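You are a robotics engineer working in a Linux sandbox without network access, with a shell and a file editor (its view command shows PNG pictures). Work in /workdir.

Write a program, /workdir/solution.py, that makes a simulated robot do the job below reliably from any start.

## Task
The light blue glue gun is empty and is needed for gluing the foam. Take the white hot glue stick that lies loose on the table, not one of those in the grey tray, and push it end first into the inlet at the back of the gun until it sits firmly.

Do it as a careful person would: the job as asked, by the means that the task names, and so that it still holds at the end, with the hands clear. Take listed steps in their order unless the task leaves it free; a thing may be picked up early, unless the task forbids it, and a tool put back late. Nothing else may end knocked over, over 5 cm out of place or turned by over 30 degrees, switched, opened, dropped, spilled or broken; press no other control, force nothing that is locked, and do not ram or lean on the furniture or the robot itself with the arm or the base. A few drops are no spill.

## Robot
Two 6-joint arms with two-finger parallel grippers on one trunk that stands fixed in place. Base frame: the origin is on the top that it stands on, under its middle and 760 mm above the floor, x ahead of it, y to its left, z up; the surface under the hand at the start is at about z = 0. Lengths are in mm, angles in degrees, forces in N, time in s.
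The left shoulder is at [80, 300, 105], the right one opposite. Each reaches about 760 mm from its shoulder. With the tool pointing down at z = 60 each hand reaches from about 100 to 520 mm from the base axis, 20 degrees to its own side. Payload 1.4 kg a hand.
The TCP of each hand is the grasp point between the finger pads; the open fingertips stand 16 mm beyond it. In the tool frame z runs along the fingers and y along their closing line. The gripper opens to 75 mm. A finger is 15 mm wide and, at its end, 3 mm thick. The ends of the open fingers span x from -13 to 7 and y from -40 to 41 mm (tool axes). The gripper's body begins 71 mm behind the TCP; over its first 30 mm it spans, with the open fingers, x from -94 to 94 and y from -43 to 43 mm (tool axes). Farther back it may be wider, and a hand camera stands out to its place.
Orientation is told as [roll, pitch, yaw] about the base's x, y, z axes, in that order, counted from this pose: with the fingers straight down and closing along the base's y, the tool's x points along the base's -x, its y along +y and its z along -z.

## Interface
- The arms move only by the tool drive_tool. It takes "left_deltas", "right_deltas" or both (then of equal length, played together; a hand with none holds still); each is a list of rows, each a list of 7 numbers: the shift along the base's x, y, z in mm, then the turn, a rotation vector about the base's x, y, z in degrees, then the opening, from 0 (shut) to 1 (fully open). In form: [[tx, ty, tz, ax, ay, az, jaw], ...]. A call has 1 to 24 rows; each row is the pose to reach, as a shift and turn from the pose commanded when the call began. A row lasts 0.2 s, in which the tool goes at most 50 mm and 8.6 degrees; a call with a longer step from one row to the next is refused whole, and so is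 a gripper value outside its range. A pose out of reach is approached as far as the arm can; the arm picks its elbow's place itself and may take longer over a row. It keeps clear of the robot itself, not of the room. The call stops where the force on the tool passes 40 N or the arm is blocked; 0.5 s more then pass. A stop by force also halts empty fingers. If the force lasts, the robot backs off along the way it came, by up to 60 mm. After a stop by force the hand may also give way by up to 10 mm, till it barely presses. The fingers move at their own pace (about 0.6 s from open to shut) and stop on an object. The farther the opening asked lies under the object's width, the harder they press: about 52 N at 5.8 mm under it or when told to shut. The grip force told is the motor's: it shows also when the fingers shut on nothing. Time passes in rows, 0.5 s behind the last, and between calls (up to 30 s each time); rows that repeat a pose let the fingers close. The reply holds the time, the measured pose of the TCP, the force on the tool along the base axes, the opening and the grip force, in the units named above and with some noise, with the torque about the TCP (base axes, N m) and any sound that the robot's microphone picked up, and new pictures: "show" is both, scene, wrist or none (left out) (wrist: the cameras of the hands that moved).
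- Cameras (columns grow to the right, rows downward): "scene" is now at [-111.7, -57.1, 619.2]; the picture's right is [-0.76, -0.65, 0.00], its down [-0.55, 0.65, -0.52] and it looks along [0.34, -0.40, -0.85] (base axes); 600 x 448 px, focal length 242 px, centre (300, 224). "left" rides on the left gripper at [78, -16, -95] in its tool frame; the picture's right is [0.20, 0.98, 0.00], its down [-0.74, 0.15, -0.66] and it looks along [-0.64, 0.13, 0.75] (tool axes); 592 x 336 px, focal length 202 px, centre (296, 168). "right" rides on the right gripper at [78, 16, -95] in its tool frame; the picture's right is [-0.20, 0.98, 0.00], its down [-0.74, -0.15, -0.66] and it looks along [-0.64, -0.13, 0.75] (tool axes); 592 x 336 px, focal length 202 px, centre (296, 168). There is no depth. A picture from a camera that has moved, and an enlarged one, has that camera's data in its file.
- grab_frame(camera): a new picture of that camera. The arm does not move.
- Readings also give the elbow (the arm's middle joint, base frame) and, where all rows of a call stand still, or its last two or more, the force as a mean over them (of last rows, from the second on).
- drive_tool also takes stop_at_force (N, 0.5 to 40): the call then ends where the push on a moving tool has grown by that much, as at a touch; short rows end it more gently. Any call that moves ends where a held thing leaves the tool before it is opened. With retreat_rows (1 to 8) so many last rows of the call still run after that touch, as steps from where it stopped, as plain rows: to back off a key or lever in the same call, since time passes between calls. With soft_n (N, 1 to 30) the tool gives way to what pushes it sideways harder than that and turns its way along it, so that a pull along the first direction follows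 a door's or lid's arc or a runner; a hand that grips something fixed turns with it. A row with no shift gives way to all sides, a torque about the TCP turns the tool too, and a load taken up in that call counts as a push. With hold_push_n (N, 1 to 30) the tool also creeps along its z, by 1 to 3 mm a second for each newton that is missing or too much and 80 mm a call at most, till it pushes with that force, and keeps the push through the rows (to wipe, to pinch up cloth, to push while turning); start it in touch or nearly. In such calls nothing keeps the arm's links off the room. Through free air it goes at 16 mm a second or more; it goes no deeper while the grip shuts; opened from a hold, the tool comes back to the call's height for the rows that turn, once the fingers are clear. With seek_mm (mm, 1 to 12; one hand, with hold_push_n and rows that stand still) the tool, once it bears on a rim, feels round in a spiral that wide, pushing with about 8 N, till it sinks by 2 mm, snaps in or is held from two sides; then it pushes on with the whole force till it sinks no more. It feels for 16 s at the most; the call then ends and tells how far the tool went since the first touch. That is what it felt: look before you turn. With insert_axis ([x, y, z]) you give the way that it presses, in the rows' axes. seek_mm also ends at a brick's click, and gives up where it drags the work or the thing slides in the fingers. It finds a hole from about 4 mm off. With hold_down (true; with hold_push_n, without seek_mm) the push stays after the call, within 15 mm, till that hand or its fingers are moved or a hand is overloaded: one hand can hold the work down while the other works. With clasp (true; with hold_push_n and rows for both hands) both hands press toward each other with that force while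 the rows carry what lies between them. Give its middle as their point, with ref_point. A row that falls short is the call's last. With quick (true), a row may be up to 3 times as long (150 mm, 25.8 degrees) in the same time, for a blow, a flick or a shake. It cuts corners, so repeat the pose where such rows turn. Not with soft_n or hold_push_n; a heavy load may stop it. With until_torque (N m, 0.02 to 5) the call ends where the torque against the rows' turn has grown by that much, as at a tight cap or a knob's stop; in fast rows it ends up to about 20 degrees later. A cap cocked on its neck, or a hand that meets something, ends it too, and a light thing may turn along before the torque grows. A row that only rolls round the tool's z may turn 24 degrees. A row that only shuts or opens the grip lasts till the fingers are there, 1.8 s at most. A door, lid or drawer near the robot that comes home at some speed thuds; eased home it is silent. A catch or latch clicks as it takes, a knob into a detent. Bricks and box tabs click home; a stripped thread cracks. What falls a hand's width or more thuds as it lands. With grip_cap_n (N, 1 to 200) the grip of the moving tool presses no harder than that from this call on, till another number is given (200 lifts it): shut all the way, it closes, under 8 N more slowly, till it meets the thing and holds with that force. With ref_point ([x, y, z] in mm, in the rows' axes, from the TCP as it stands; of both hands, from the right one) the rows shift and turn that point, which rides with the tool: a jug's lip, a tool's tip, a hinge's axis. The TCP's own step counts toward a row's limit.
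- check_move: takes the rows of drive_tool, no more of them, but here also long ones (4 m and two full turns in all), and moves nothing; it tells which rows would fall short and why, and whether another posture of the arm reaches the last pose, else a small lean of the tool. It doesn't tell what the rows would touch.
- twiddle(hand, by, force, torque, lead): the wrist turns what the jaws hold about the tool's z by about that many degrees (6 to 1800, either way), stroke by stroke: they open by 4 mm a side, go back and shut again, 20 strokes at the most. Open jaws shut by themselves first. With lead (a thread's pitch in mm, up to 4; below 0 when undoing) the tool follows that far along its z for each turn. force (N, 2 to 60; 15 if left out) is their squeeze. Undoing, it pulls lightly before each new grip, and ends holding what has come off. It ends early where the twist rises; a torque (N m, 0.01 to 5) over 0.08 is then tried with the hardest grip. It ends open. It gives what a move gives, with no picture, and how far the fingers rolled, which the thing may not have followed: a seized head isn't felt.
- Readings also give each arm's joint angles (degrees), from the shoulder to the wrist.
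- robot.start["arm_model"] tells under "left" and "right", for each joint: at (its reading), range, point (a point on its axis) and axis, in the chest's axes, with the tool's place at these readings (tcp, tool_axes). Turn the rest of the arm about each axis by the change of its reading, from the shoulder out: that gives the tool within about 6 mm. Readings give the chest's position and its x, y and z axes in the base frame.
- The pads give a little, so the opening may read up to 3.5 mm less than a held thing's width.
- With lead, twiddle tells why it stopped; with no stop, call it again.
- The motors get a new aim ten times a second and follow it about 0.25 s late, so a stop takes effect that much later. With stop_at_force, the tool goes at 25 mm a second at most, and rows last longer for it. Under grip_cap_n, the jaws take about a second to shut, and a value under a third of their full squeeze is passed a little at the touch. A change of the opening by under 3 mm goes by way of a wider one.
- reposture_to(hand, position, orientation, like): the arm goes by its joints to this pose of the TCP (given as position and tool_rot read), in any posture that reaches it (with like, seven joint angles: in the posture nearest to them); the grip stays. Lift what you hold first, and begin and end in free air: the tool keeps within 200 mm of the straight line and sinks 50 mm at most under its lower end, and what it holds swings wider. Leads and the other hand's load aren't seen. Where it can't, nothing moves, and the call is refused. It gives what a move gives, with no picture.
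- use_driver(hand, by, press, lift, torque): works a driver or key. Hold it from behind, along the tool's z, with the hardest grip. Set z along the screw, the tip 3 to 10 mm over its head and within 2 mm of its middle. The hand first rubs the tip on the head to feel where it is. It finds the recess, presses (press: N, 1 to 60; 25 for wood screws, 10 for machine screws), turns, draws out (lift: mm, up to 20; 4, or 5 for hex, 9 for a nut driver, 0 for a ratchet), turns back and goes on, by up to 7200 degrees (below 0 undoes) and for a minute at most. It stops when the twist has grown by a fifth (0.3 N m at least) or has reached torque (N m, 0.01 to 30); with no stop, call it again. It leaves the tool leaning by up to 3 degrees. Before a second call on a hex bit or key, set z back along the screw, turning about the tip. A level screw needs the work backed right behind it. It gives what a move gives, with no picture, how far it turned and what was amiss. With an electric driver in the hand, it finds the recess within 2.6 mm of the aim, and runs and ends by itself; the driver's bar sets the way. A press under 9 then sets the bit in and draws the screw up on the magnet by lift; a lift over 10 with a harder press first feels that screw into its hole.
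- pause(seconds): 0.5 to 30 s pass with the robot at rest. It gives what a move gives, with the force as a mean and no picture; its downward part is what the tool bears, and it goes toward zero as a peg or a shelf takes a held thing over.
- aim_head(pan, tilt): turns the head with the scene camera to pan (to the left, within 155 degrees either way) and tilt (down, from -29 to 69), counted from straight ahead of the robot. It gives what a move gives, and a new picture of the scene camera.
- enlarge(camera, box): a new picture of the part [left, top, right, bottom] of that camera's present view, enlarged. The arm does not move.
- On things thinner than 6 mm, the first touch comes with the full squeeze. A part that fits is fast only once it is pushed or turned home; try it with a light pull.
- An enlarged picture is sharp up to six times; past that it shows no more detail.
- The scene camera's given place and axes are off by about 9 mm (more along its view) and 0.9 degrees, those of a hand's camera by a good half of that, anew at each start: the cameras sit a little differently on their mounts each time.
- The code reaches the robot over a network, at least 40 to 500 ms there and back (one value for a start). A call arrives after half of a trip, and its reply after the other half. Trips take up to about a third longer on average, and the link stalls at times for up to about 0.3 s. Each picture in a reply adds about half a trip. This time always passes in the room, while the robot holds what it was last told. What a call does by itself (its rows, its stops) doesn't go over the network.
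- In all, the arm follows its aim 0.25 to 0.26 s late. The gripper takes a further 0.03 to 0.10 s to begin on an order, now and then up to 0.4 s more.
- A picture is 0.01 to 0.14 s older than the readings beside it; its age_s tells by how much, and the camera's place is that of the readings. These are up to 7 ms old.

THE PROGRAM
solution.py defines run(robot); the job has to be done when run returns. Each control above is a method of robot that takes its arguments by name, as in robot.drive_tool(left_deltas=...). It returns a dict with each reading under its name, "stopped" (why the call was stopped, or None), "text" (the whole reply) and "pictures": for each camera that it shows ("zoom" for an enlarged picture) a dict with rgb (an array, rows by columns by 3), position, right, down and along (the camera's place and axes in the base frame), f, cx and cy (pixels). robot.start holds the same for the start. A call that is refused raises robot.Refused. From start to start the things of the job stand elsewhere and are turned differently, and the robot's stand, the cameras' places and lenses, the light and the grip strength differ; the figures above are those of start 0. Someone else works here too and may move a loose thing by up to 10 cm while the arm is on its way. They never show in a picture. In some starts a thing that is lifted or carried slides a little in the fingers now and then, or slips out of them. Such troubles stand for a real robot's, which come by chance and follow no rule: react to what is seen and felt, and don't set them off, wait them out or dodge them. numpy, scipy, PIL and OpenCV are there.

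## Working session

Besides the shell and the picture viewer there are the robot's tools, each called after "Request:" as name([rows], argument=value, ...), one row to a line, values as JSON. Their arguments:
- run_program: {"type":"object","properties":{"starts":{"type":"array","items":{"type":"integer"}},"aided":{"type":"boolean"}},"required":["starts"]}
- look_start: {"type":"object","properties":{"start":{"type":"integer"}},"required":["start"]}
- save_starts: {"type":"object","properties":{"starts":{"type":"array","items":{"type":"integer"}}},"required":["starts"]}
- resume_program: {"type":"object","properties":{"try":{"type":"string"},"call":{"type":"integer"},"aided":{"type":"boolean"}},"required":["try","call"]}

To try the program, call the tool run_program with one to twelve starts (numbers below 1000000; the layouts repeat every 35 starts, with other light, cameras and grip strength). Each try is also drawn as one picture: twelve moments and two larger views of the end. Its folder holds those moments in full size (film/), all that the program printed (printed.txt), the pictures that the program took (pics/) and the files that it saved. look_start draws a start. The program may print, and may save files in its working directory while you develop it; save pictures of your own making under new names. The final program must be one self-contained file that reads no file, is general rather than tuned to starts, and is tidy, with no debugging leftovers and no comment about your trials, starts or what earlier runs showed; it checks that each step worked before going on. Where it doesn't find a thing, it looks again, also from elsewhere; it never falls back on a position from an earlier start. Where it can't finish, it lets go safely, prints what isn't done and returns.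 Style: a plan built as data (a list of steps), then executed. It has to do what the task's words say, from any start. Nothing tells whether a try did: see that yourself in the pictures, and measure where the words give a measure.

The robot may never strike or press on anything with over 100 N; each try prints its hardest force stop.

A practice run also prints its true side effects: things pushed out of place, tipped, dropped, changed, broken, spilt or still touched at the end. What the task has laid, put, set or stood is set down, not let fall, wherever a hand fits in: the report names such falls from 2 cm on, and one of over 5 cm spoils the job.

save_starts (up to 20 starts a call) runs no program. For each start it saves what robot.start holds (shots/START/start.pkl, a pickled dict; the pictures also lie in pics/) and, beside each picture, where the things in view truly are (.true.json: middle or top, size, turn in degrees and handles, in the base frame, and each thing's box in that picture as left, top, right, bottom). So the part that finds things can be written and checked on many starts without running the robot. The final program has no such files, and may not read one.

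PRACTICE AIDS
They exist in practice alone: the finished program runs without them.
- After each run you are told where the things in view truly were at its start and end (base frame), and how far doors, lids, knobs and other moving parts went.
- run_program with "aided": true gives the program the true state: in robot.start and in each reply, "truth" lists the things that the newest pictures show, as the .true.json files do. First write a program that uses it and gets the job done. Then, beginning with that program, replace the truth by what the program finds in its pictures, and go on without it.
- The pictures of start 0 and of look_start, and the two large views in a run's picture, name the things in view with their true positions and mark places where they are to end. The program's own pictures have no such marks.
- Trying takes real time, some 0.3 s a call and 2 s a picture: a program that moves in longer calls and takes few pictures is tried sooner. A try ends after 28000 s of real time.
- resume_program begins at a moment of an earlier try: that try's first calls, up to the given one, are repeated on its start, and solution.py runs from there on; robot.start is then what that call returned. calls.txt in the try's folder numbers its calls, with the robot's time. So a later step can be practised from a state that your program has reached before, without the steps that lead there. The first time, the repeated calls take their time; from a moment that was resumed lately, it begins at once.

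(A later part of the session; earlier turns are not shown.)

```bash
cd /workdir && cat fine.py
```

```text
from gunfit import *
def rim_points(pic, pose, every=2.0):
    """Points along the gun's visible outline: in the gun's frame, in the picture, and the outward normals."""
    hulls, found = outline(pic, pose), []
    for k, part in enumerate(GUN_SHELL):
        uv = project(pic, pose[0] + part @ pose[1].T)
        ring = cv2.convexHull(uv.astype(np.float32), returnPoints=False)[:, 0]
        ring = np.append(ring, ring[0])
        run = np.append(0, np.cumsum(np.linalg.norm(np.diff(uv[ring], axis=0), axis=1)))
        at = np.arange(0, run[-1], every * scale_at(pic, pose[0]))
        i = np.searchsorted(run, at, 'right') - 1
        share = ((at - run[i]) / (run[i + 1] - run[i]))[:, None]
        points = part[ring[i]] * (1 - share) + part[ring[i + 1]] * share
        along = unit(uv[ring[i + 1]] - uv[ring[i]])
        here = project(pic, pose[0] + points @ pose[1].T)
        keep = inside(pic, here, 4) & (outline_distance([hulls[1 - k]], here) > 1.5 * scale_at(pic, pose[0]))
        found.append(np.hstack([points, here, along[:, ::-1] * [1, -1]])[keep])
    found = np.vstack(found)
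    return found[:, :3], found[:, 3:5], found[:, 5:]


def scale_at(pic, point):
    """Pixels to the millimetre at a point."""
    return pic['f'] / max((point - pic['position']) @ pic['along'], 30.0)


def peak(values):
    """Place of each row's maximum, to a fraction of a sample, and its height."""
    i = np.clip(values.argmax(1), 1, values.shape[1] - 2)
    a, b, c = (values[np.arange(len(i)), i + k] for k in (-1, 0, 1))
    return i + np.clip(0.5 * (a - c) / np.minimum(a - 2 * b + c, -1e-9), -1, 1), b


def moved(pose, x, about=(45, 0, -15)):
    axes = Rot.from_rotvec(x[3:], degrees=True).as_matrix() @ pose[1]
    return pose[0] + (pose[1] - axes) @ about + x[:3], axes


def shift_onto_gun(pic, pose, reach):
    """The pose shifted across the view to where its silhouette covers the most blue."""
    shrink = max(1, int(scale_at(pic, pose[0]) * 1.5))
    mask = gun_masks(pic)[1]
    h, w = np.array(mask.shape) // shrink
    blue = cv2.resize(mask[:h * shrink, :w * shrink].astype(np.float32), (w, h), interpolation=cv2.INTER_AREA) - 0.2
    pad = int(reach * scale_at(pic, pose[0]) / shrink) + 1
    match = cv2.matchTemplate(silhouette(pic, pose, shrink, pad).astype(np.float32), blue, cv2.TM_CCORR)
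    shift = (pad - np.array(cv2.minMaxLoc(match)[3])) * shrink / scale_at(pic, pose[0])
    return pose[0] + shift[0] * pic['right'] + shift[1] * pic['down'], pose[1]


def refine_gun(pic, pose, reach=40):
    """The gun's pose as this camera sees it, fitted to the edge of the blue: (share of the outline found, pose)."""
    start = shift_onto_gun(pic, pose, reach) if reach else pose
    blue, body = (mask.astype(np.float32) for mask in gun_masks(pic))
    rgb = cv2.GaussianBlur(pic['rgb'].astype(np.float32), (0, 0), 0.8)
    tint, x, share = rgb[..., 1] - rgb[..., 0], np.zeros(6), 0.0
    for span in (10, 7, 4, 2.5, 1.5, 1.5):
        points, uv, normal = rim_points(pic, moved(start, x))
        if len(points) < 20:
            return 0.0, pose
        px = scale_at(pic, start[0])
        gap = int(max(4, 2.0 * px))
        steps = np.arange(-int(2 * span * px) - gap - 2, int(2 * span * px) + gap + 3) / 2
        across = uv[:, None] + steps[None, :, None] * normal[:, None]
        fall = np.clip(-np.gradient(sample(tint, across), axis=1), 0, None)
        gain = fall[:, gap:-gap] * sample(body, across[:, :-2 * gap]) * (1 - sample(blue, across[:, 2 * gap:]))
        where, height = peak(gain * np.exp(-0.5 * (steps[gap:-gap] / (span * px)) ** 2))
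        ok = height > 0.4
        if ok.sum() < 15:
            return 0.0, pose
        edge = uv + (steps[gap] + where / 2)[:, None] * normal

        def misfit(x):
            origin, axes = moved(start, x)
            off = ((project(pic, origin + points[ok] @ axes.T) - edge[ok]) * normal[ok]).sum(1) / px
            return np.append(off / (0.15 * span), x / [10, 10, 10, 2.5, 2.5, 2.5] * 0.7)

        for _ in range(6):
            r = misfit(x)
            weight = np.append(1 / np.sqrt(1 + r[:-6] ** 2), [3.0] * 6)
            slope = np.stack([misfit(x + 0.01 * d) - r for d in np.eye(6)], 1) / 0.01
            x = x - np.linalg.lstsq(slope * weight[:, None], r * weight, rcond=None)[0]
        share = (np.abs(misfit(x)[:-6]) * 0.15 * span < max(0.5, 0.8 / px)).sum() / len(points)
    return float(share), moved(start, x)


def stick_sides(pic, a, b, reach, lean, balls=NOTHING):
    """The stick's long edges near the line from a to b, but for what spheres hide: (score, middles at a and b, width)."""
    length = np.linalg.norm(b - a)
    way = (b - a) / length
    side = unit(np.cross(way, a - pic['position']))
    cell = max(0.1, 0.5 / scale_at(pic, (a + b) / 2))
    s = np.arange(-length / 2, length / 2, 1.0)
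    points = (a + b) / 2 + s[:, None] * way
    s = s[inside(pic, project(pic, points), 4) & (view_past(balls, pic['position'], points) > 0)]
    if len(s) < 12:
        return 0.0, np.array([a, b]), 2 * STICK_R
    extra = STICK_R + 3 + length / 2 * np.tan(np.radians(lean))
    t = np.arange(-reach - extra, reach + extra, cell)
    uv = project(pic, (a + b) / 2 + s[:, None, None] * way + t[None, :, None] * side)
    strip = ndi.uniform_filter1d(sample(log_colour(pic, 0.7), uv), 3, axis=0)
    seen = inside(pic, uv, 2)
    blur = max(0.3, 1.2 / scale_at(pic, (a + b) / 2))
    slope = ndi.gaussian_filter1d(strip, blur / cell, axis=1, order=1) * blur / cell * 2.5
    rise = slope[..., 2] + (slope[..., 2] - slope[..., 0])
    edges = [np.tanh((np.maximum(k * rise, 0) + 0.4 * np.maximum(-k * rise, 0)) / 0.15) * seen for k in (1, -1)]
    pale = np.clip((strip.min(2) - np.log(60)) / 0.4, 0, 1)
    rows, best = np.arange(len(s))[:, None], (0.0,)
    half = np.arange(int(0.88 * STICK_R / cell), int(1.14 * STICK_R / cell) + 1)
    middles = np.nonzero(np.abs(t) <= reach)[0]
    for tilt in np.tan(np.radians(np.arange(-lean, lean + 0.01, 0.5))):
        cols = np.clip(np.arange(len(t)) + np.round(s * tilt / cell).astype(int)[:, None], 0, len(t) - 1)
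        low, high, light = (e[rows, cols].mean(0) for e in (*edges, pale))
        score = np.sqrt(low[middles[:, None] - half] * high[middles[:, None] + half]) * light[middles, None]
        i, j = np.unravel_index(score.argmax(), score.shape)
        if score[i, j] > best[0]:
            best = (float(score[i, j]), t[middles[i]], half[j] * cell, tilt)
    if not best[0]:
        return 0.0, np.array([a, b]), 2 * STICK_R
    fit, near = np.array(best[1:]), np.arange(-int(max(0.9, 2 * blur) / cell), int(max(0.9, 2 * blur) / cell) + 1)
    rows, terms = np.vstack([rows, rows]), np.array([(1, k, along) for k in (-1, 1) for along in s])
    for _ in range(2):
        cols = np.clip(np.round((terms @ fit - t[0]) / cell).astype(int)[:, None] + near, 0, len(t) - 1)
        where, height = peak(np.abs(rise[rows, cols]) * seen[rows, cols])
        at = t[cols[:, 0]] + where * cell
        for _ in range(5):
            weight = np.tanh(height / 0.15) / np.sqrt(1 + ((at - terms @ fit) / 0.2) ** 2) + 1e-3
            fit = np.linalg.lstsq(np.vstack([terms * weight[:, None], Y]), np.append(at * weight, STICK_R), rcond=None)[0]
    return best[0], np.array([a, b]) + np.outer(fit[0] + fit[2] * length * np.array([-0.5, 0.5]), side), 2 * fit[1]


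def stick_end(pic, body, end, short, long):
    """Where the stick ends, up to so much short of or beyond the expected end: (score, distance beyond it)."""
    way, view = unit(end - body), unit(end - pic['position'])
    side = unit(np.cross(way, view))
    stretch = 1 / max(0.4, np.linalg.norm(np.cross(way, view)))
    bulge = 0.85 * STICK_R * abs(way @ view) * stretch
    s, t = bulge + np.arange(-short - 9 * stretch, long + 9 * stretch, 0.25 * stretch), np.arange(-5.5, 5.6, 0.5)
    uv = project(pic, end + s[:, None, None] * way + t[None, :, None] * side)
    strip = sample(log_colour(pic, 0.7), uv)
    strip = 2 * strip[..., 2] - strip[..., 0]
    smooth = ndi.uniform_filter1d(strip, 5, axis=0)
    sides = np.tanh(np.minimum(np.abs(smooth[:, 2] - smooth[:, 6]), np.abs(smooth[:, -3] - smooth[:, -7])) / 0.12)
    across = np.tanh(np.abs(ndi.gaussian_filter1d(strip[:, 7:-7], 2, axis=0, order=1)) * 5 / 0.3).mean(1)
    before, after = (ndi.uniform_filter1d(np.roll(sides, k), 24) for k in (18, -18))
    score = (before - after + across) * (s - bulge >= -short) * (s - bulge <= long) * inside(pic, uv[:, 11], 6)
    return float(score.max() / 2), s[score.argmax()] - bulge


def stick_line(pic, ends, reach, lean, slip, balls=NOTHING, sure=0.5):
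    """The stick as it is seen near two ends, of which the first is its tip, give or take slip: (ends or None, width)."""
    inset = 2 + slip / 2
    score, line, width = stick_sides(pic, ends[0] - inset * unit(ends[0] - ends[1]), ends[1], reach, lean, balls)
    if score < sure or not 6 < width < 9.2:
        return None, width
    way = unit(line[0] - line[1])
    tip = line[0] + inset * way
    score, beyond = stick_end(pic, line[1], tip, slip, slip) if slip else (0, 0)
    believed = score > sure + min(0.025 * abs(beyond), 0.17)
    return np.array([tip + believed * beyond * way, line[1]]), width


def lying_stick(pic, ends, reach, lean=8):
    """Measures a stick that lies about between two ends: (score of its sides, of each end, the ends, the width)."""
    middle, way = ends.mean(0), unit(ends[1] - ends[0])
    score, line, width = stick_sides(pic, middle - 42 * way, middle + 42 * way, reach, lean)
    a, b = on_plane(pic, project(pic, line), middle[2])
    ends = (a + b) / 2 + np.outer([-0.5, 0.5], STICK_LEN * unit(b - a))
    found = [stick_end(pic, ends[1 - k], ends[k], reach + 8, reach + 8) for k in (0, 1)]
    scores, beyond = np.array(found).T
    return score, scores, ends + np.outer(beyond * [-1, 1], unit(b - a)), width


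def loose_stick_score(pic, ends, reach, lean=8):
    """How much the thing about between two ends is like a glue stick that lies on the bare table: (score, ends)."""
    sides, tips, ends, width = lying_stick(pic, ends, reach, lean)
    way, along = unit(ends[1] - ends[0]), np.linspace(*ends, 30)[2:-2]
    colour = sample(log_colour(pic), project(pic, along + np.outer([0, -8, 8], np.cross(Z, way))[:, None]))
    warm = np.median(colour[..., 0] - colour[..., 2], axis=1)
    bare = np.clip((warm[1:].max() - warm[0]) / 0.06 + 0.3, 0, 1) * np.clip((warm[1:].max() + 0.05) / 0.1, 0, 1)
    length = np.clip(1.6 - abs(np.linalg.norm(ends[1] - ends[0]) - STICK_LEN) / 12, 0.3, 1)
    thick = np.clip(2.2 - abs(width - 2 * STICK_R - 0.1) / 0.7, 0, 1)
    return float(sides * bare * length * thick * np.clip(0.4 + tips.mean(), 0, 1)), ends


def clutter(pic, points):
    """At points of the table: how little it looks like bare wood, and how dark it is, each from 0 to 1."""
    colour = log_colour(pic)
    warm, light = colour[..., 0] - colour[..., 2], colour[..., 0]
    wood = np.percentile(warm, 75)
    uv = project(pic, points)
    rows = uv.reshape(-1, uv.shape[-2], 2)
    other = np.clip((wood - sample(warm, rows)) / 0.1 - 1, 0, 1).reshape(uv.shape[:-1])
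    dark = np.clip((np.median(light[warm >= wood]) - sample(light, rows)) / 0.3 - 1.3, 0, 1).reshape(uv.shape[:-1])
    return other * inside(pic, uv), dark * inside(pic, uv)


def crossing(sightings, tip, way, reach, lean):
    """Tip and way of a stick, in the gun's frame, that best fit its sightings (eye, line) and what was expected.

    The last of the sightings tells where it ends."""
    planes = [(eye, unit(np.cross(*(line - eye))), back) for eye, line in sightings for back in (5, 40)]
    eye, line = sightings[-1]
    planes.append((eye, unit(np.cross(planes[-1][1], line[0] - eye)), 0))
    rows = [[*normal, *(-back * normal[1:])] for _, normal, back in planes]
    values = [(eye - tip + back * way) @ normal for eye, normal, back in planes]
    doubt = np.array([reach, reach, reach, np.radians(lean), np.radians(lean)])
    change = np.linalg.lstsq(np.vstack([rows, np.diag(0.25 / doubt)]), np.append(values, np.zeros(5)), rcond=None)[0]
    return tip + change[:3], unit(way + [0, *change[3:]])


FINGER_END = np.array([4.0, 2.4, 16.0])  # a finger's front corner, its y counted from the pad
FINGER_OUTLINES = ([(-22, 29), (-1.5, 0), (2, 0.5), (6.3, 10.7), (9, 32)], [(2, 35), (-2, 9), (-2, 1), (2, 0), (21, 29)])


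def camera_by_fingers(pic, gap):
    """Where a hand's camera really sits, from the open fingertips in a picture posed in the tool frame."""
    light = np.log(cv2.GaussianBlur(pic['rgb'].astype(np.float32).mean(2), (0, 0), 0.6) + 12)
    near = np.sign(pic['position'][1])
    corners = np.array([(FINGER_END + gap / 2 * Y) * [1, s, 1] for s in (-near, near)])
    expected = project(pic, corners)
    grid = np.stack(np.meshgrid(np.arange(-30, 30, 0.5), np.arange(-24, 24, 0.5)), -1)
    found = []
    for at, line in zip(expected, np.array(FINGER_OUTLINES)):
        score = 0
        for a, b in zip(line, line[1:]):
            out = 1.7 * unit((b - a)[::-1] * [1, -1])
            for point in np.linspace(a, b, int(np.linalg.norm(b - a) / 2) + 3)[1:-1]:
                there, here = (sample(light, at + grid + (point + k * out) * [near, 1]) for k in (1, -1))
                score = score + np.tanh((there - here) / 0.5) / (1 + point[1] / 30)
        tops = np.argwhere(score == ndi.maximum_filter(score, 9))
        found.append(sorted(((score[i, j], *(at + grid[i, j])) for i, j in tops), reverse=True)[:5])
    best = (0.0, pic['position'])
    for pair in ((a, b) for a in found[0] for b in found[1]):
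        across = np.eye(3) - np.einsum('ni,nj->nij', *[rays(pic, np.array(pair)[:, 1:])] * 2)
        eye = np.linalg.solve(across.sum(0), np.einsum('nij,nj->i', across, corners))
        miss = np.linalg.norm(np.einsum('nij,nj->ni', across, corners - eye))
        score = min(pair[0][0], pair[1][0]) / 28
        if miss < 3 and np.linalg.norm(eye - pic['position']) < 35 and score > best[0]:
            best = (score, eye)
    return best


def posed_in(pose, pic):
    """The picture with its camera's place and axes told in another frame."""
    return {**pic, 'position': within(pose, pic['position']), **{k: pic[k] @ pose[1] for k in ('right', 'down', 'along')}}


def posed_by(pose, pic):
    """The reverse of posed_in."""
    return {**pic, 'position': place(pose, pic['position']), **{k: pose[1] @ pic[k] for k in ('right', 'down', 'along')}}
```

```bash
cd /workdir && cat plan.py; cat cat.sh b.sh dev.py
```

```text
from fine import *
# ---------------------------------------------------------------- choosing poses and ways
CAMERA_AT = {'left': np.array([78, -16, -95.0]), 'right': np.array([78, 16, -95.0])}
PICK_POINT = np.array([-2, 0, 12.0])  # where the fingers pinch a stick that lies on the table
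PUSH_POINT = np.array([-2, 0, 3.0])  # where they pinch it to push it home
FREE_DEPTH, SEATED_DEPTH = 28.0, 42.0  # this far the stick slides in with no force, and this far it can be pushed
STANDOFF = 35.0  # the tip is first brought this far behind the inlet
SLANT_COSTS = {-16: 1.3, -8: 0.25, 0: 0, 8: 0.05, 16: 0.25, 22: 0.55}  # by the stick's slant in the fingers
FEED_ROLLS = np.arange(-110, 111, 10.0)
MAST = np.array([(-0.15 * z, 0, z, 18) for z in range(70, 400, 20)])
GUN_BODY = np.array([(x, 0, 2, 20) for x in range(14, 90, 14)] + [(20 - k * 3, 0, -30 - k * 15, 20) for k in range(5)])
GUN_PARTS = np.array([(104, 0, 0, 12), (121, 0, 0, 8), (50, 0, -30, 12), (56, 0, -48, 12), (-18, 0, -92, 12),
                      (104, 22, -20, 10), (104, -22, -20, 10), (122, 32, -27, 10), (122, -32, -27, 10)])
FINGER_BALLS, LINK_BALLS, ARM_BALLS = 24, 14, 52
Viewpoints = namedtuple('Viewpoints', 'cost position axes eyes q balls')


def balls_at(pose, balls):
    return np.column_stack([place(pose, balls[:, :3]), balls[:, 3]])


def stick_balls(tip, way):
    return np.array([(*(tip - k * way), 6) for k in np.linspace(4, STICK_LEN - 4, 8)])


def hand_balls(side, gap):
    """Spheres (x, y, z, radius) that fill the hand, in the tool frame; the fingers come first."""
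    fingers = [(x, s * (gap / 2 + y), z, r) for s in (1, -1)
               for z, y, r, xs in ((9, 2, 7, (-2,)), (-5, 4, 9, (-3, -15)), (-20, 8, 11, (-5, -22, -38)),
                                   (-38, 12, 14, (-8, -30, -52)), (-55, 16, 16, (-10, -42, -75))) for x in xs]
    palm = [(x, y, -82, 21) for x in (-12, -45, -78) for y in (-26, 0, 26)]
    camera = CAMERA_AT[side]
    return np.array(fingers + palm + [(-44, 0, -108, 34), (-44, 0, -135, 34), (5, 0, -110, 16),
                                      (40, camera[1] / 2, -108, 14), (80, camera[1], -105, 26)])


def arm_balls(side, q, gap, load=NOTHING):
    """Spheres that fill hand, load and arm at these joint angles; the last five are the upper arm and its foot."""
    position, axes, (shoulder, elbow, wrist, knuckle, motor) = forward(side, q)
    hand = np.vstack([hand_balls(side, gap), load])
    links = [(motor, 40), (knuckle, 40), ((wrist + knuckle) / 2, 38)]
    links += [(wrist + (elbow - wrist) * k, 42 + 16 * k) for k in np.linspace(0, 1, 6)]
    links += [(elbow + (shoulder - elbow) * k, 42) for k in (0.25, 0.5, 0.75, 1)] + [(0 * shoulder + BASE[side] - 60 * Z, 50)]
    centres = np.concatenate([position[..., None, :] + hand[:, :3] @ np.swapaxes(axes, -1, -2),
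                              np.stack([c for c, _ in links], -2)], -2)
    radii = np.append(hand[:, 3], [r for _, r in links])
    return np.concatenate([centres, np.broadcast_to(radii[:, None], centres.shape[:-1] + (1,))], -1)


def both_ways(balls, shift):
    """The other arm's spheres with a margin, and again shifted to where the readings, which keep the arms apart, have them."""
    return np.vstack([balls + [0, 0, 0, 15], balls + [*shift, 5]])


def room_of_each(a, b):
    """How far each sphere of one set is from the nearest of another."""
    p, q = a[..., :3], b[..., :3]
    square = (p * p).sum(-1)[..., :, None] + (q * q).sum(-1)[..., None, :] - 2 * p @ np.swapaxes(q, -1, -2)
    return (np.sqrt(np.maximum(square, 0)) - b[..., None, :, 3]).min(-1, initial=500) - a[..., 3]


def room_between(a, b):
    return room_of_each(a, b).min(-1)


def room_around(balls, things, floor):
    """How far each moving sphere of an arm stays from the table, the mast, the work space's sides, its foot and things."""
    x, y, z, r = np.moveaxis(balls[..., :-2, :], -1, 0)
    mast = np.hypot(x + 0.15 * z, y) - np.where(z - r < 50, 48, 25)
    room = np.minimum.reduce([z - floor, mast, np.maximum(500 - np.abs(y), z - 190), 700 - x]) - r
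    hand = balls.shape[-2] - LINK_BALLS
    room[..., :hand] = np.minimum(room[..., :hand], room_of_each(balls[..., :hand, :], balls[..., -5:, :]))
    return np.minimum(room, room_of_each(balls[..., :-2, :], things))


def short_of(value, enough):
    """A cost that is nil where the value is ample and grows steeply as it runs out."""
    lack = np.maximum(0, 1 - value / enough)
    return lack ** 2 + 5 * np.maximum(0, lack - 0.9)


def pose_cost(arm, poses, gap, things, tried, floor=10):
    """The cost of candidate pose sequences (arrays of positions and axes), and the arm's spheres for each pose.

    A sequence costs more if it begins much like one of the (side, pose) that were tried before."""
    cost, filled = 0, []
    things = np.vstack([things, both_ways(arm_balls(OTHER[arm.side], PARKED, 75), arm.drift), MAST + [*arm.drift, 0]])
    for pose in poses:
        filled.append(arm_balls(arm.side, inverse(arm.side, *pose)[0], gap))
        margin, room = inverse(arm.side, *arm.as_read(pose))[1], room_around(filled[-1], things, floor).min(-1)
        cost = np.maximum(cost, 3 * short_of(margin, 20) + 3 * short_of(room, 25))
    for position, axes in (pose for side, pose in tried if side == arm.side):
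        cost = cost + np.exp(-((poses[0][0] - position) ** 2).sum(-1) / 1600 - ((poses[0][1] - axes) ** 2).sum((-1, -2)) / 0.2)
    return cost, filled


def slanted(degrees):
    """A way in the plane of the finger pads: 0 is the tool's x, 90 its z, 180 its -x."""
    return turn(-Y, degrees) @ X


def along_bore(gun, point, way, roll, x):
    """Tool poses that put a point of the tool at x on the gun's axis, with a way of the tool along the axis."""
    side = unit(np.cross(np.cross(way, Y), way)) * np.where(way[..., :1] < 0, -1, 1)
    axes = gun[1] @ turn(X, np.asarray(roll) + 180.0) @ np.stack([way, side, np.cross(way, side)], -2)
    return place(gun, x * X) - axes @ point, axes


def angle_about_bore(gun, eyes):
    at = within(gun, eyes)
    return np.degrees(np.arctan2(at[..., 1], at[..., 2]))


def rate_feeding(arm, gun, tip, way, tried):
    """For each of the rolls about the gun's axis, the cost for this hand to feed the stick in, and its spheres."""
    far, near, deep = (along_bore(gun, tip, way, FEED_ROLLS, x) for x in (-STANDOFF, -5, FREE_DEPTH))
    cost, filled = pose_cost(arm, [far, near, deep, shifted(deep, -45 * Z)], 8, balls_at(gun, GUN_BODY[3:]), tried)
    return cost + 0.3 * (FEED_ROLLS / 90) ** 2, filled[1]


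def lying_frame(tip, tail):
    """A frame at the tip of a lying stick, with x along it and z up."""
    return tip, turn(Z, heading_of(tip - tail))


def standing_in_way(pic, balls):
    """How likely it is that something on the table reaches up to one of the spheres."""
    bottoms = balls[..., :3] - balls[..., 3:] * Z
    covered = np.min([clutter(pic, bottoms * [1, 1, share])[0] for share in (0, 0.5, 1)], 0)
    return 1 - np.prod(1 - 0.3 * covered * np.clip(1 - bottoms[..., 2] / 85, 0, 1), -1)


def choose_pick(arms, ends, gun, pic, tried):
    """The best way to pick the stick up and feed it in: (cost, hand, the ends with the tip first, pose)."""
    outs, rolls = (g.ravel() for g in np.meshgrid([44, 48, 52, 56.0], [0, -8, 8, -16, 16, -24, 24.0]))
    things = balls_at(gun, np.vstack([GUN_BODY, GUN_PARTS]))
    prints = np.array([(x, s * y, 0) for x in range(-14, 15, 2) for y in (7, 10, 13, 16) for s in (1, -1)])
    best = []
    for arm, slant in product(arms, SLANT_COSTS):
        feeding = rate_feeding(arm, gun, PICK_POINT + 48 * slanted(slant), slanted(slant), tried)[0].min()
        for line in (ends, ends[::-1]):
            frame = lying_frame(*line)
            grip = along_bore(frame, PICK_POINT, slanted(slant), rolls, -outs[:, None])
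            cost, filled = pose_cost(arm, [grip, (grip[0] + 50 * Z, grip[1])], 22, things, tried, floor=-40)
            other, dark = clutter(pic, place(frame, prints - outs[:, None, None] * X))
            cost += feeding + 1.5 * other.mean(-1) + 12 * dark.mean(-1) + 3 * standing_in_way(pic, filled[0][:, 2:-LINK_BALLS])
            cost += 2 * (rolls / 24) ** 2 + 0.3 * ((outs - 48) / 8) ** 2 + SLANT_COSTS[slant]
            best.append((cost.min(), arm, line, tuple(v[cost.argmin()] for v in grip)))
    return min(best, key=lambda each: each[0])


def viewpoints(side, lens, points, gap, load):
    """Reachable poses from which this hand's camera looks down at the points, each with a cost."""
    bearing, height, roll, distance, raised, aside = np.random.default_rng(0).uniform(
        [0, 28, 0, 180, 8, -25], [360, 85, 360, 460, 28, 25], (24000, 6)).T
    aim = turn(Z, bearing) @ turn(Y, 90 + height) @ turn(Z, roll)
    axes, eyes = aim @ turn(X, aside) @ turn(Y, raised), points.mean(0) - aim[..., 2] * distance[:, None]
    position = eyes - axes @ CAMERA_AT[side]
    q, margin = inverse(side, position, axes)
    position, axes, eyes, distance, q, margin = (v[margin > 3] for v in (position, axes, eyes, distance, q, margin))
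    balls, local = arm_balls(side, q, gap, load), (points - position[:, None]) @ axes
    uv = project(lens, local)
    border = np.minimum(uv, lens['rgb'].shape[1::-1] - uv).min(-1)
    own = np.vstack([hand_balls(side, gap)[:-2], load])
    past_hand = view_past(own, CAMERA_AT[side], local.reshape(-1, 3)).reshape(border.shape)
    cost = (short_of(margin, 10) + 5 * short_of(room_around(balls, NOTHING, 40).min(-1), 40) + distance / 900
            + (2 * short_of(np.maximum(border, 0), 55) + short_of(np.maximum(past_hand + 4, 0), 20)).max(-1))
    return Viewpoints(*(v[cost < cost.min(initial=99) + 1.5] for v in (cost, position, axes, eyes, q, balls)))


def hidden(balls, eyes, points):
    """A cost for the points that lie behind the spheres, as seen from each eye."""
    return 3 * np.mean([short_of(np.maximum(view_past(balls, eyes.reshape(-1, 3), p) + 5, 0), 16) for p in points], 0)


def obstructed(views, points, things):
    """The cost of viewpoints for coming near things, or for looking through the other arm."""
    return 5 * short_of(room_between(views.balls, things), 40) + hidden(things[:ARM_BALLS], views.eyes, points)


def holding_poses(gun):
    """Pinches across the barrel's upper half, at several places, the fingers leaning about the gun's y."""
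    x, lean, facing = (g.ravel() for g in np.meshgrid([45, 58, 70.0], np.arange(-45, 61, 7.5), [0, 180.0]))
    axes = gun[1] @ turn(Y, 180.0 - lean) @ turn(Z, facing)
    return place(gun, np.outer(x, X) + 3 * Z) - 4 * axes[..., 2], axes


def choose_team(holder, pusher, holds, gun, depth, tried):
    """The best of the holds on the gun, with a pose for the other hand to pinch the stick: (cost, hold, push)."""
    slants, rolls = (g.ravel() for g in np.meshgrid(np.arange(-10, 191, 10.0), np.arange(-180, 180, 10.0)))
    pushes = along_bore(gun, PUSH_POINT, slanted(slants), rolls, depth - STICK_LEN + 18)
    pushed_home = pushes[0] + (SEATED_DEPTH + 8 - depth) * gun[1][:, 0], pushes[1]
    body = balls_at(gun, GUN_BODY)
    hold_cost, held = pose_cost(holder, [holds, shifted(holds, -60 * Z)], 45, balls_at(gun, GUN_PARTS), tried, floor=-5)
    hold_cost += 3 * short_of(room_between(held[0][:, FINGER_BALLS:], body), 15) + 0.3 * (holds[1][..., 2] @ gun[1][:, 0]) ** 2
    push_cost, pushed = pose_cost(pusher, [pushes, pushed_home, shifted(pushes, -45 * Z)], 20, body, tried)
    push_cost += 0.3 * np.cos(np.radians(slants)) ** 2
    i, j = np.argsort(hold_cost)[:30], np.argsort(push_cost)[:120]
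    apart = np.minimum(*(room_between(held[0][i][:, None], p[j][None]) for p in pushed[1:]))
    cost = hold_cost[i][:, None] + push_cost[j] + 3 * short_of(apart, 50)
    a, b = np.unravel_index(cost.argmin(), cost.shape)
    return cost[a, b], tuple(v[i[a]] for v in holds), tuple(v[j[b]] for v in pushes)


def find_way(side, start, goal, gap, things, load, clearance):
    """Joint angles from start to goal that keep clear of things, by the shortest chain of random stations; or None."""
    both = np.array([start, goal])
    ends, (positions, axes, _) = arm_balls(side, both, gap, load), forward(side, both)
    room_at_ends = room_around(ends, things, 20)
    least_margin = min(1, inverse(side, positions, axes)[1].min()) - 0.01

    def free(q):
        balls = arm_balls(side, q, gap, load)
        from_ends = np.linalg.norm(balls[:, None, :-2, :3] - ends[:, :-2, :3], axis=-1)
        needed = np.minimum(clearance, (room_at_ends - 3 + 0.15 * from_ends).min(1))
        in_reach = inverse(side, *forward(side, q)[:2])[1] >= least_margin
        return in_reach & (room_around(balls, things, 20) >= needed).all(-1)

    chance = np.random.default_rng(clearance)
    stations = (chance.dirichlet([0.5, 0.5, 0.3], (400, 1)) * np.array([start, goal, PARKED]).T).sum(-1)
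    stations += chance.normal(size=(400, 6)) * chance.uniform(2, 30, (400, 1))
    nearby = inverse(side, positions + chance.uniform([-60, -60, 0], [60, 60, 90], (15, 2, 3)), axes)[0]
    stations = np.clip(np.vstack([*nearby, stations]), LOWEST + 4, HIGHEST - 4)
    stations = np.vstack([start, goal, PARKED, stations[free(stations)][:170]])
    apart = np.linalg.norm((stations[:, None] - stations) * [1, 1, 1, 0.6, 0.5, 0.3], axis=-1)
    length, legs = apart + 5, {}
    for _ in range(1500):
        following = dijkstra(length, indices=1, return_predecessors=True)[1]
        path, a = [], 0
        while following[a] >= 0 and np.isfinite(length[a, following[a]]):
            b = following[a]
            if (a, b) not in legs:
                legs[a, b] = np.linspace(stations[a], stations[b], int(apart[a, b] / 3) + 2)[1:]
                if not free(legs[a, b]).all():
                    length[a, b] = length[b, a] = np.inf
                    break
            path, a = path + [legs[a, b]], b
        if a == 1:
            return np.vstack(path)
        if following[0] < 0:
            break
    return None
cat "$@" | grep -v -E '^from (kin|vis|gunfit|stickfit|plan|fine) import' > solution.py
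sh cat.sh kin.py vis.py gunfit.py fine.py plan.py main.py dev.py "$@" && python3 -c "import runpy; runpy.run_path('solution.py')"
# ---------------------------------------------------------------- development tracing
import pickle, time, os, traceback
np.set_printoptions(precision=1, suppress=True, linewidth=200)
DEV = dict(n=0, calls=0, job=None, truth={}, t0=time.time())
def _pt(u): return tuple(int(x) for x in np.clip((np.array(u)-.5)*16,-1e6,1e6))
def _save(im, tag):
    DEV['n'] += 1
    if DEV.get('step') == 'feed it in' and DEV['n'] % 13 > 3: return
    cv2.putText(im, f"{DEV['calls']} {tag}", (4,16), 0, .5, (255,0,0), 1, cv2.LINE_AA)
    cv2.imwrite(f"ov{DEV['n']:03d}_{tag.split()[0]}.jpg", im[...,::-1])
def _line(im, pic, a, b, col, r):
    side = unit(np.cross(b-a, a-pic['position']))
    for k in (-1,1): cv2.line(im, _pt(project(pic,a+k*r*side)), _pt(project(pic,b+k*r*side)), col, 1, cv2.LINE_AA, 4)
def _wrap(name, show, owner=None):
    old = getattr(owner, name) if owner else globals()[name]
    def new(*a, **k):
        r = old(*a, **k)
        try: show(r, *a, **k)
        except Exception: traceback.print_exc()
        return r
    setattr(owner, name, new) if owner else globals().__setitem__(name, new)
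def _gun(r, pic, pose, reach=40):
    im = pic['rgb'].copy()
    for p, c in ((pose,(0,0,255)), (r[1],(255,0,0))):
        for h in outline(pic, p): cv2.polylines(im, [np.clip((h-.5)*16,-1e6,1e6).astype(np.int32)], True, c, 1, cv2.LINE_AA, 4)
    _save(im, f'gun {r[0]:.2f}'); print(f"    #{DEV['n']} gun share {r[0]:.2f} shift", r[1][0]-pose[0], 'turn', turn_between(pose[1], r[1][1]))
def _sides(r, pic, a, b, reach, lean, balls=None):
    im = pic['rgb'].copy(); _line(im, pic, a, b, (0,0,255), 0); _line(im, pic, *r[1], (0,255,0), 4.5)
    _save(im, f'sides {r[0]:.2f}'); print(f"    #{DEV['n']} sides {r[0]:.2f} off", np.linalg.norm(r[1]-[a,b],axis=1), f'w {r[2]:.1f}', f'len {np.linalg.norm(b-a):.0f}')
_wrap('refine_gun', _gun); _wrap('stick_sides', _sides)
_wrap('stick_end', lambda r,*a: print(f'    end {r[0]:.2f} {r[1]:.1f}'))
_wrap('loose_stick_score', lambda r,*a: print(f'    loose {r[0]:.2f}', r[1].ravel()))
_wrap('fit_standing_gun', lambda r,*a: print(f'    standing {r[0]:.2f}', r[1][0], round(heading_of(r[1][1][:,0]))))
_wrap('camera_by_fingers', lambda r,p,g: print(f'    mount {r[0]:.2f}', r[1]-p['position']))
_wrap('choose_pick', lambda r,*a: print('    pick', round(float(r[0]),1), r[1].side[0], round(float(np.degrees(np.arcsin(unit(r[2][0]-r[2][1])@r[3][1][:,2])))), round(float(np.linalg.norm(r[2][0]-place(r[3],PICK_POINT)))), round(float(np.degrees(np.arcsin(r[3][1][2,1]))))))
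_wrap('choose_team', lambda r,h,p,*a: print('    team', round(r[0],1), h.side, inverse(h.side,*h.as_read(r[1]))[0].round(), inverse(p.side,*p.as_read(r[2]))[0].round()))
_wrap('choose_feeding', lambda r,j: print('    view', r[0], [('hand' if p else 'head', round(float(angle_about_bore(j.gun, e))), round(float(unit(j.gun[0]-e) @ j.gun[1][:,0]),2)) for p in r[1:] for e in [j.head['position'] if p is None else place(p, CAMERA_AT[OTHER[j.feeder.side]])]]))
_wrap('gauge_stick', lambda r,j,s: print('    out', round(float((j.feeder.stick[0]-PICK_POINT)@j.feeder.stick[1]),1)))
def _cands(r, pic, centre, half, **k):
    if half < 200:
        _save(pic['rgb'].copy(), 'spot'); print(f"    #{DEV['n']} spot", [(round(s,2), (p-centre)[:2].round().tolist(), h) for s,p,h in r[:3]])
_wrap('stick_candidates', _cands)
_wrap('find_way', lambda r,s,a,b,*x: print('    way', s, a.round(), b.round(), None if r is None else len(r)))
_wrap('sight_stick', lambda r,j,*a: print(f'  stick off {r:.1f} tip', held_line(j)[0], 'way', np.degrees(held_line(j)[1][1:]), _true()))
_wrap('creep', lambda r,j,*a: print('  creep', np.array(r), held_line(j)[0], _true()))
_wrap('correct', lambda r,s,*a: print('    bias', s.side, s.drift, turn_between(np.eye(3), s.skew)), Arm)
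_wrap('grip', lambda r,s,*a,**k: print('    grip', s.side, a[0], r, 'at', s.pose()[0]), Arm)
def _true():
    t = DEV['truth']; s = ' '.join(f"{k} {np.hstack(v).astype(int).tolist()}" for k, v in t.items())
    if 'gun' in t and 'stick' in t and t['stick'][2] > 60:
        g = standing(np.array(t['gun'][0]) - 15.1 * flat(t['gun'][1]), t['gun'][1]); s += f" in-gun {within(g, t['stick']) + 50 * X} D {91.5 - np.linalg.norm(np.array(DEV.get('goal', 0)) - t['stick']):.1f}"
    return s
def _call(r, job, control, **k):
    DEV['calls'] += 1
    for t in r.get('truth', []):
        if t['name'] == 'glue gun': DEV['truth']['gun'] = (t['centre'], t.get('yaw'), t.get('tilt'))
        if t['name'] == 'glue gun inlet': DEV['goal'] = t['top']
        if t['name'] == 'hot glue stick' and not 6.5 < t['centre'][2] < 8: DEV['truth']['stick'] = t['centre']
    extra = [l for l in r['text'].split('\n') if any(w in l.lower() for w in ('reach','sound','stopped','click','thud','hear'))]
    if extra and control == 'drive_tool': print('    !', DEV['calls'], [e[:110] for e in extra])
_wrap('call', _call, Job)
def _stepped(step, i):
    def act(job):
        DEV['job'] = job; DEV['step'] = step.name
        print(f"== {step.name} (call {DEV['calls']}, t {job.reading['time']}, real {time.time()-DEV['t0']:.0f})", _true())
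        robot, job.robot = job.robot, None
        pickle.dump((i, job), open(f"job{DEV['calls']}.pkl", 'wb')); job.robot = robot
        step.act(job)
    return step._replace(act=act)
import sys, types
_m = sys.modules['devstate'] = types.ModuleType('devstate'); _m.Job, _m.Arm = Job, Arm
Job.__module__ = Arm.__module__ = 'devstate'
_wrap('measure_depth', lambda r,*a: print('  depth', int(r[0]), None if r[1] is None else round(float(r[1]),1), _true()))
PLAN = [_stepped(s, i) for i, s in enumerate(PLAN)]
def _push(r, s, *a, **k):
    j = s.job
    if DEV.get('step') == 'pick the stick up' and s.pose()[0][2] < 32: print('    down', s.pose()[0], s.told('wrist_force'))
    if DEV.get('step') == 'push the stick home' and s is j.pusher:
        G = j.gun[1]; print('    push', within(j.gun, s.pose()[0]), 'F', s.told('wrist_force') @ G, 'H', within(j.gun, j.holder.pose()[0]), s.gap())
_wrap('move', _push, Arm)
def restore(robot, folder, call):
    i, job = pickle.load(open(f'/workdir/runs/{folder}/job{call}.pkl', 'rb'))
    job.robot = robot; DEV['calls'] = call
    if 'left_position' in robot.start: job.reading = robot.start
    return i, job
_print = print
_log = []
def print(*a):
    _log.append(' '.join(map(str, a))); open('log.txt', 'a').write(_log[-1] + '\n')
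    if _log[-1].startswith(('Could', 'Not', 'Done')): _print(_log[-1])
```

```bash
cd /workdir && ls runs | tail -12; cat lg.sh fl.sh pk2.py sm.py; python3 sm.py 038
```

```text
037_start129
037_start130
037_start137
037_start139
038_start139
038_start141
038_start143
038_start146
038_start148
038_start150
038_start152
038_start73
# usage: lg.sh RUN from-pattern to-pattern [max lines]
grep -v "^    tip\|^    down\|^    push\|^    bias" runs/$1*/log.txt | sed -E 's/ (gun|stick) \[-?[0-9]+, [^]]*\]//g; s/ +/ /g; s/\[ /[/g; s/, real [0-9]+//' | sed -n "/$2/,/$3/p" | cut -c1-140 | head -${4:-80}
# usage: fl.sh RUN : compact feed log
grep -E "^    view|stick off|creep|Could" runs/$1*/log.txt | uniq | sed -E 's/ (gun|stick) \[-?[0-9]+, [^]]*\]//g; s/ +/ /g; s/\[ /[/g; s/ D .*//; s/ stick off ([0-9.]+) tip /(\1)/; s/ way \[[^]]*\]//; s/ in-gun \[[^]]*\]//; s/Could not//; s/\. / /g' | awk '{printf "%s ", $0} /creep|:/{print ""}' | cut -c1-${2:-420}
import sys,glob,re
from PIL import Image
# usage: pk2.py cols scale run:n ...
cols,k=int(sys.argv[1]),float(sys.argv[2])
fs=[f for a in sys.argv[3:] for f in glob.glob(f'runs/{a.split(":")[0]}/ov{int(a.split(":")[1]):03d}_*')]
ims=[Image.open(f) for f in fs]; w=max(i.width for i in ims); rows=[ims[i:i+cols] for i in range(0,len(ims),cols)]
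hs=[max(i.height for i in r) for r in rows]; M=Image.new('RGB',(w*cols,sum(hs))); y=0
for r,h in zip(rows,hs):
    for j,i in enumerate(r): M.paste(i,(j*w,y))
    y+=h
M.resize((int(M.width*k),int(M.height*k)),Image.LANCZOS).save('my/m.png')
import sys,glob,re
# usage: sm.py RUNPREFIX : one line per try
for d in sorted(glob.glob(f'runs/{sys.argv[1]}*'),key=lambda d:(d[:8],int(d.split('start')[1]))):
    try: L=open(d+'/log.txt').read().split('\n')
    except Exception: print(d,'no log'); continue
    n=int(d.split('start')[1]); g=lambda w:[l for l in L if l.strip().startswith(w)]
    pk=[re.sub(r"[\[\]',]|\.0","",l.split('pick')[1]).strip() for l in g('pick')]
    cr=[re.findall(r'-?[\d.]+',l)[0] for l in g('creep')]
    guns=re.findall(r'gun \[(\d+), (-?\d+), \d+, (-?\d+)',' '.join(L)); mv=''
    if guns: a,b=[[int(v) for v in guns[k]] for k in (0,-1)]; mv=f'gun moved {((a[0]-b[0])**2+(a[1]-b[1])**2)**.5:.0f} turn {(b[2]-a[2]+180)%360-180}'
    dp=[l.strip()[6:].split(' gun')[0].split(' stick')[0].replace('np.float64','')[:14] for l in g('depth')]
    ing=re.findall(r'\] D (\S+)',' '.join(L)); t=re.findall(r'call (\d+), t ([\d.]+), real (\d+)',' '.join(L))
    print(d[5:],f'L{n%35}','pick',pk,'creep',' '.join(cr),mv,'depth',dp,'true',ing[-1] if ing else None,'calls/t/real',*t[-1], '|', L[-2][:9])
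    for l in g('Could')+g('Traceback'): print('      ',l[10:120])
038_start73 L3 pick ['0.6 r 16 44 0', '0.3 l -8 48 0', '0.3 l -8 48 0'] creep 7.6 26.2 gun moved 3 turn 0 depth ['1 40.6'] true 41.4 calls/t/real 138 211.7 279 | Done: the
       pick the stick up: the stick is not where it was.
038_start139 L34 pick ['1.2 r 22 44 8', '1.7 r -8 44 -8', '1.7 r -8 44 -8'] creep 8.2 25.5 gun moved 7 turn -1 depth ['1 40.7'] true 41.0 calls/t/real 150 213.7 315 | Done: the
       pick the stick up: the stick is not where it was.
038_start141 L1 pick ['0.2 l 0 44 0', '0.5 l -8 48 0'] creep 7.1 26.5 gun moved 1 turn 0 depth ['1 40.4'] true 41.0 calls/t/real 145 196.6 268 | Done: the
       bring the stick behind the inlet: the gun is not where it was.
038_start143 L3 pick ['0.4 r 8 48 0', '0.3 l -8 48 0', '0.3 l -8 48 0', '0.4 r 8 48 0', '0.7 r 8 48 0'] creep 2.2 2.4 2.3 2.3 2.4 2.5 8.2 27.3 gun moved 4 turn -1 depth ['1 39.8'] true 41.5 calls/t/real 580 911.3 1099 | Done: the
       pick the stick up: the stick is not where it was.
       feed it in: the stick did not enter the inlet.
       feed it in: the hand does not see the inlet.
       line it up with the inlet: the stick was not seen at the inlet.
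       bring the stick behind the inlet: it has to be taken anew.
       take hold of gun and stick: the gun is not where it was.
       take hold of gun and stick: the gun is not where it was.
038_start146 L6 pick ['0.3 l -8 48 0', '0.3 l -8 48 0'] creep 8.2 26.7 gun moved 2 turn 0 depth ['1 40.1'] true 41.7 calls/t/real 142 226.0 293 | Done: the
       line it up with the inlet: the gun is not where it was.
038_start148 L8 pick ['0 r 0 48 0', '0 r 0 48 0', '0.2 r 0 48 0', '0.1 r 0 48 0'] creep 1.5 1.5 2.5 1.3 1.4 7.3 27.4 gun moved 13 turn -1 depth ['1 41.6'] true 40.9 calls/t/real 430 436.6 652 | Done: the
       line it up with the inlet: the gun is not where it was.
       line it up with the inlet: the stick was not seen at the inlet.
       line it up with the inlet: the hand does not see the inlet.
       bring the stick behind the inlet: it has to be taken anew.
       line it up with the inlet: the hand does not see the inlet.
038_start150 L10 pick ['1.4 r 0 44 0', '0.2 r 0 48 -8', '0.1 r 8 48 0'] creep 8.2 26.1 gun moved 4 turn -1 depth ['1 None', '1 40.7'] true 41.9 calls/t/real 153 194.3 293 | Done: the
       pick the stick up: the stick is not where it was.
038_start152 L12 pick ['0 l 0 48 0', '0 l 0 48 0', '1.3 l -8 48 0', '1.3 l -8 48 0'] creep 8. 26.9 gun moved 1 turn 2 depth ['1 40.0'] true 41.1 calls/t/real 246 305.7 408 | Done: the
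       bring the stick behind the inlet: the gun is not where it was.
       feed it in: the stick was not seen at the inlet.
       line it up with the inlet: the hand does not see the inlet.
       bring the stick behind the inlet: it has to be taken anew.
```

```bash
cd /workdir && sh lg.sh 038_start143 "bring the stick" "Could not feed" 130 | grep -v "^ way\|^ end\|^ out" | head -90
```

```text
== bring the stick behind the inlet (call 36, t 77.1)
 view -70.0 [('hand', -9, 0.39)]
 #11 gun share 0.71 shift [-0.7 -0.5 -0.1] turn [-0.6 1.6 -0.6]
 #12 sides 1.00 off [0.2 0.2] w 7.6 len 27
 view -70.0 [('hand', -9, 0.39)]
 #13 gun share 0.94 shift [-1.5 0.5 0.9] turn [-1.4 0.1 -4.4]
== line it up with the inlet (call 45, t 103.7) in-gun [-34. 1. 7.] D -33.7
 #14 sides 0.01 off [1.6 4.2] w 7.0 len 29
 #15 gun share 0.93 shift [0.2 0.2 0.6] turn [-0. -0.1 -0.1]
 #16 sides 0.97 off [3.1 1.9] w 7.3 len 74
 stick off 3.4 tip [-34.4 3.3 0.4] way [1.2 -0.3] in-gun [-34.5 1. 7.8] D -34.4
 #17 sides 0.01 off [3.3 0.5] w 7.0 len 29
 #18 gun share 0.79 shift [0. 0.3 0.2] turn [-0.3 -0.2 -0. ]
 #19 sides 0.98 off [0.3 0.2] w 7.2 len 88
 #20 gun share 0.68 shift [-5.8 -0.6 -5.2] turn [0.3 -0.3 0.1]
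 stick off 6.2 tip [-15.2 -0.7 5.6] way [0.6 -0.8] in-gun [-15.8 -1. 6.6] D -15.6
 #21 sides 0.01 off [2.3 2.4] w 7.0 len 32
 #22 gun share 0.79 shift [0.2 -0.3 1. ] turn [-0.2 -0.1 0.2]
 #23 sides 0.98 off [1. 1.2] w 7.0 len 88
 #24 gun share 0.77 shift [8.5 -12.1 -8.1] turn [0.7 1.8 0.2]
 stick off 11.4 tip [-12.1 -2. 11.5] way [-0.2 -0.1] in-gun [-10.1 -0.7 2.1] D -9.7
== feed it in (call 56, t 117.9) in-gun [-1.9 -0.7 -9.3] D -1.9
 #25 sides 0.02 off [3. 3.5] w 7.0 len 34
 #26 gun share 0.83 shift [-0.5 -0.9 -2.3] turn [2.6 -0.7 -0.3]
 #27 sides 0.99 off [1.2 0.8] w 6.9 len 88
 #28 gun share 0.79 shift [7.8 -6.5 5. ] turn [0.2 0.7 0.7]
 stick off 2.4 tip [-2. -1.2 -2.6] way [0.1 -0. ] in-gun [-2.8 0.1 -9.9] D -2.9
 #29 sides 0.03 off [2.3 2.4] w 7.0 len 34
 #30 gun share 0.83 shift [-0.4 -0.5 -2.1] turn [2.6 -0.8 0.2]
 #31 sides 0.97 off [0.1 0. ] w 6.9 len 88
 #32 gun share 0.75 shift [9.3 -6.2 2.2] turn [0. 0.7 0.6]
 stick off 0.4 tip [-0.2 -0.3 -2.3] way [0.1 0.3] in-gun [-0.6 0.4 -9.6] D -0.7
 #33 sides 0.02 off [0. 2.4] w 7.0 len 34
 #34 gun share 0.83 shift [0.9 0.8 3.1] turn [0.3 0.3 0.8]
 #35 sides 0.94 off [0.2 0.2] w 6.7 len 88
 #36 gun share 0.76 shift [9.5 -6.9 1.4] turn [0.4 0.8 -0.3]
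 stick off 0.7 tip [-0.5 0.5 0.5] way [-0.4 -0. ] in-gun [-1.1 1.6 -7.4] D -1.0
 #37 sides 0.03 off [0.1 0.3] w 7.0 len 34
 #38 gun share 0.79 shift [0.4 0.3 2.7] turn [0.4 0.1 -0.3]
 #39 sides 0.93 off [0. 0.] w 6.7 len 88
 #40 gun share 0.76 shift [9.6 -6.1 1.7] turn [0.2 0.9 -0.1]
 stick off 0.0 tip [-0.5 0.6 0.6] way [-0.2 -0. ] in-gun [-1.1 1.6 -7.4] D -1.0
 #41 sides 0.03 off [1.3 0.7] w 7.0 len 34
 #42 gun share 0.79 shift [0.2 0.7 1.4] turn [-0.1 -0.1 -0.2]
 #43 sides 0.93 off [0.3 0.2] w 6.7 len 87
 #44 gun share 0.77 shift [10.6 -6.2 1.9] turn [0.4 1.4 0.3]
 stick off 0.5 tip [-0. 0.8 -0. ] way [0.1 0.1] in-gun [-0.3 1.7 -6.9] D -0.2
 #45 sides 0.03 off [0.4 3.5] w 7.0 len 34
 #46 gun share 0.77 shift [0.1 0. 1. ] turn [0. -0.2 0. ]
 #47 sides 0.92 off [0.6 0.7] w 6.7 len 86
 #48 gun share 0.75 shift [10.1 -6.1 1.9] turn [0.2 1. 0.7]
 stick off 0.7 tip [2.2 1.3 -0.7] way [0.3 0.4] in-gun [1.7 1.8 -7.9] D 1.7
 #49 sides 0.03 off [0.6 2.2] w 7.0 len 34
 #50 gun share 0.81 shift [0.6 0.3 2.8] turn [0.3 0.1 0.2]
 #51 sides 0.93 off [0.6 0.9] w 6.7 len 86
 #52 gun share 0.73 shift [10.9 -5.8 1.4] turn [0.5 1.4 0.2]
 stick off 0.7 tip [1.6 1.2 -0.4] way [-0. 0.2] in-gun [0.9 1.7 -8.5] D 0.9
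 #53 sides 0.03 off [0.7 2.3] w 7.0 len 34
 #54 gun share 0.77 shift [0.1 0.5 1.6] turn [0. 0. -0.2]
 #55 sides 0.96 off [0.4 0.3] w 6.7 len 86
 #56 gun share 0.79 shift [8.6 -5.6 1.8] turn [-0.2 0.2 0.4]
 stick off 0.5 tip [2.2 0.2 -0.1] way [0.1 0.4] in-gun [1.8 0.8 -7.8] D 1.9
 #57 sides 0.05 off [1.2 20.4] w 7.1 len 34
 #58 gun share 0.85 shift [-0.6 -1.1 -2.5] turn [2.8 -0.7 -0.3]
 #59 sides 0.93 off [0.3 0.5] w 6.9 len 85
 #60 gun share 0.78 shift [8.4 -4.7 1.6] turn [0.1 0.3 1.2]
 stick off 0.6 tip [2.4 -0.5 -0.6] way [0.1 0.2] in-gun [1.8 0.8 -7.8] D 2.0
 #61 sides 0.04 off [0.9 3.2] w 7.0 len 34
 #62 gun share 0.83 shift [-0.3 -0.4 -2.1] turn [2.8 -0.8 0.2]
 #63 sides 0.97 off [0.2 0.2] w 6.9 len 86
 #64 gun share 0.72 shift [9.9 -6.7 1.6] turn [0.5 1.1 0.5]
 stick off 0.3 tip [1.8 -0.5 0.3] way [-0. 0.] in-gun [1.2 0.8 -7. ] D 1.5
 #65 sides 0.04 off [2.2 20.4] w 7.0 len 34
 #66 gun share 0.80 shift [0.8 1.2 2.6] turn [0.3 0.2 0.7]
 #67 sides 0.97 off [0.1 0.4] w 6.7 len 86
 #68 gun share 0.79 shift [8.5 -6.5 1.7] turn [0.2 0.4 -0.2]
 stick off 0.5 tip [2.4 -0.2 0.3] way [-0.4 0. ] in-gun [2. 1. -6.4] D 1.5
 #69 sides 0.04 off [1.4 10.9] w 7.1 len 34
 #70 gun share 0.78 shift [0.3 0.5 1.4] turn [0.3 0. -0.3]
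 #71 sides 0.96 off [0.3 0.3] w 6.7 len 85
 #72 gun share 0.77 shift [9.4 -6. 1.7] turn [0.6 0.6 0.2]
 stick off 0.3 tip [2.4 -0.2 0.1] way [-0.3 -0.6] in-gun [2.5 2. -7.3] D 1.3
 #73 sides 0.04 off [2. 15.6] w 7.0 len 34
 #74 gun share 0.81 shift [-0.1 1.2 0.2] turn [0.7 -0.1 -0.2]
 #75 sides 0.96 off [0.2 0.2] w 6.8 len 84
 #76 gun share 0.72 shift [9.5 -6.7 0.7] turn [0.9 1.2 0.4]
 stick off 1.1 tip [2.2 -0.2 0.5] way [-0.2 -1.1] in-gun [2.6 1. -7.2] D 1.3
 creep [2.2 5.2] [2.2 -0.2 0.5] in-gun [2.6 1. -7.2] D 1.3
 #77 sides 0.01 off [2.4 1.2] w 7.0 len 34
 #78 gun share 0.84 shift [-0.7 -1.3 -2.6] turn [3.4 -0.7 -0.2]
```

```bash
cd /workdir && python3 pk2.py 3 0.8 038_start143:12 038_start143:14 038_start143:17 038_start143:16 038_start143:19 038_start143:20 038_start143:23 038_start143:24 038_start143:28 && ls runs/038_start143 | head -20
```

```text
calls.txt
film
film.png
job0.pkl
job10.pkl
job12.pkl
job13.pkl
job16.pkl
job19.pkl
job2.pkl
job320.pkl
job324.pkl
job333.pkl
job341.pkl
job355.pkl
job36.pkl
job360.pkl
job364.pkl
job373.pkl
job382.pkl
```

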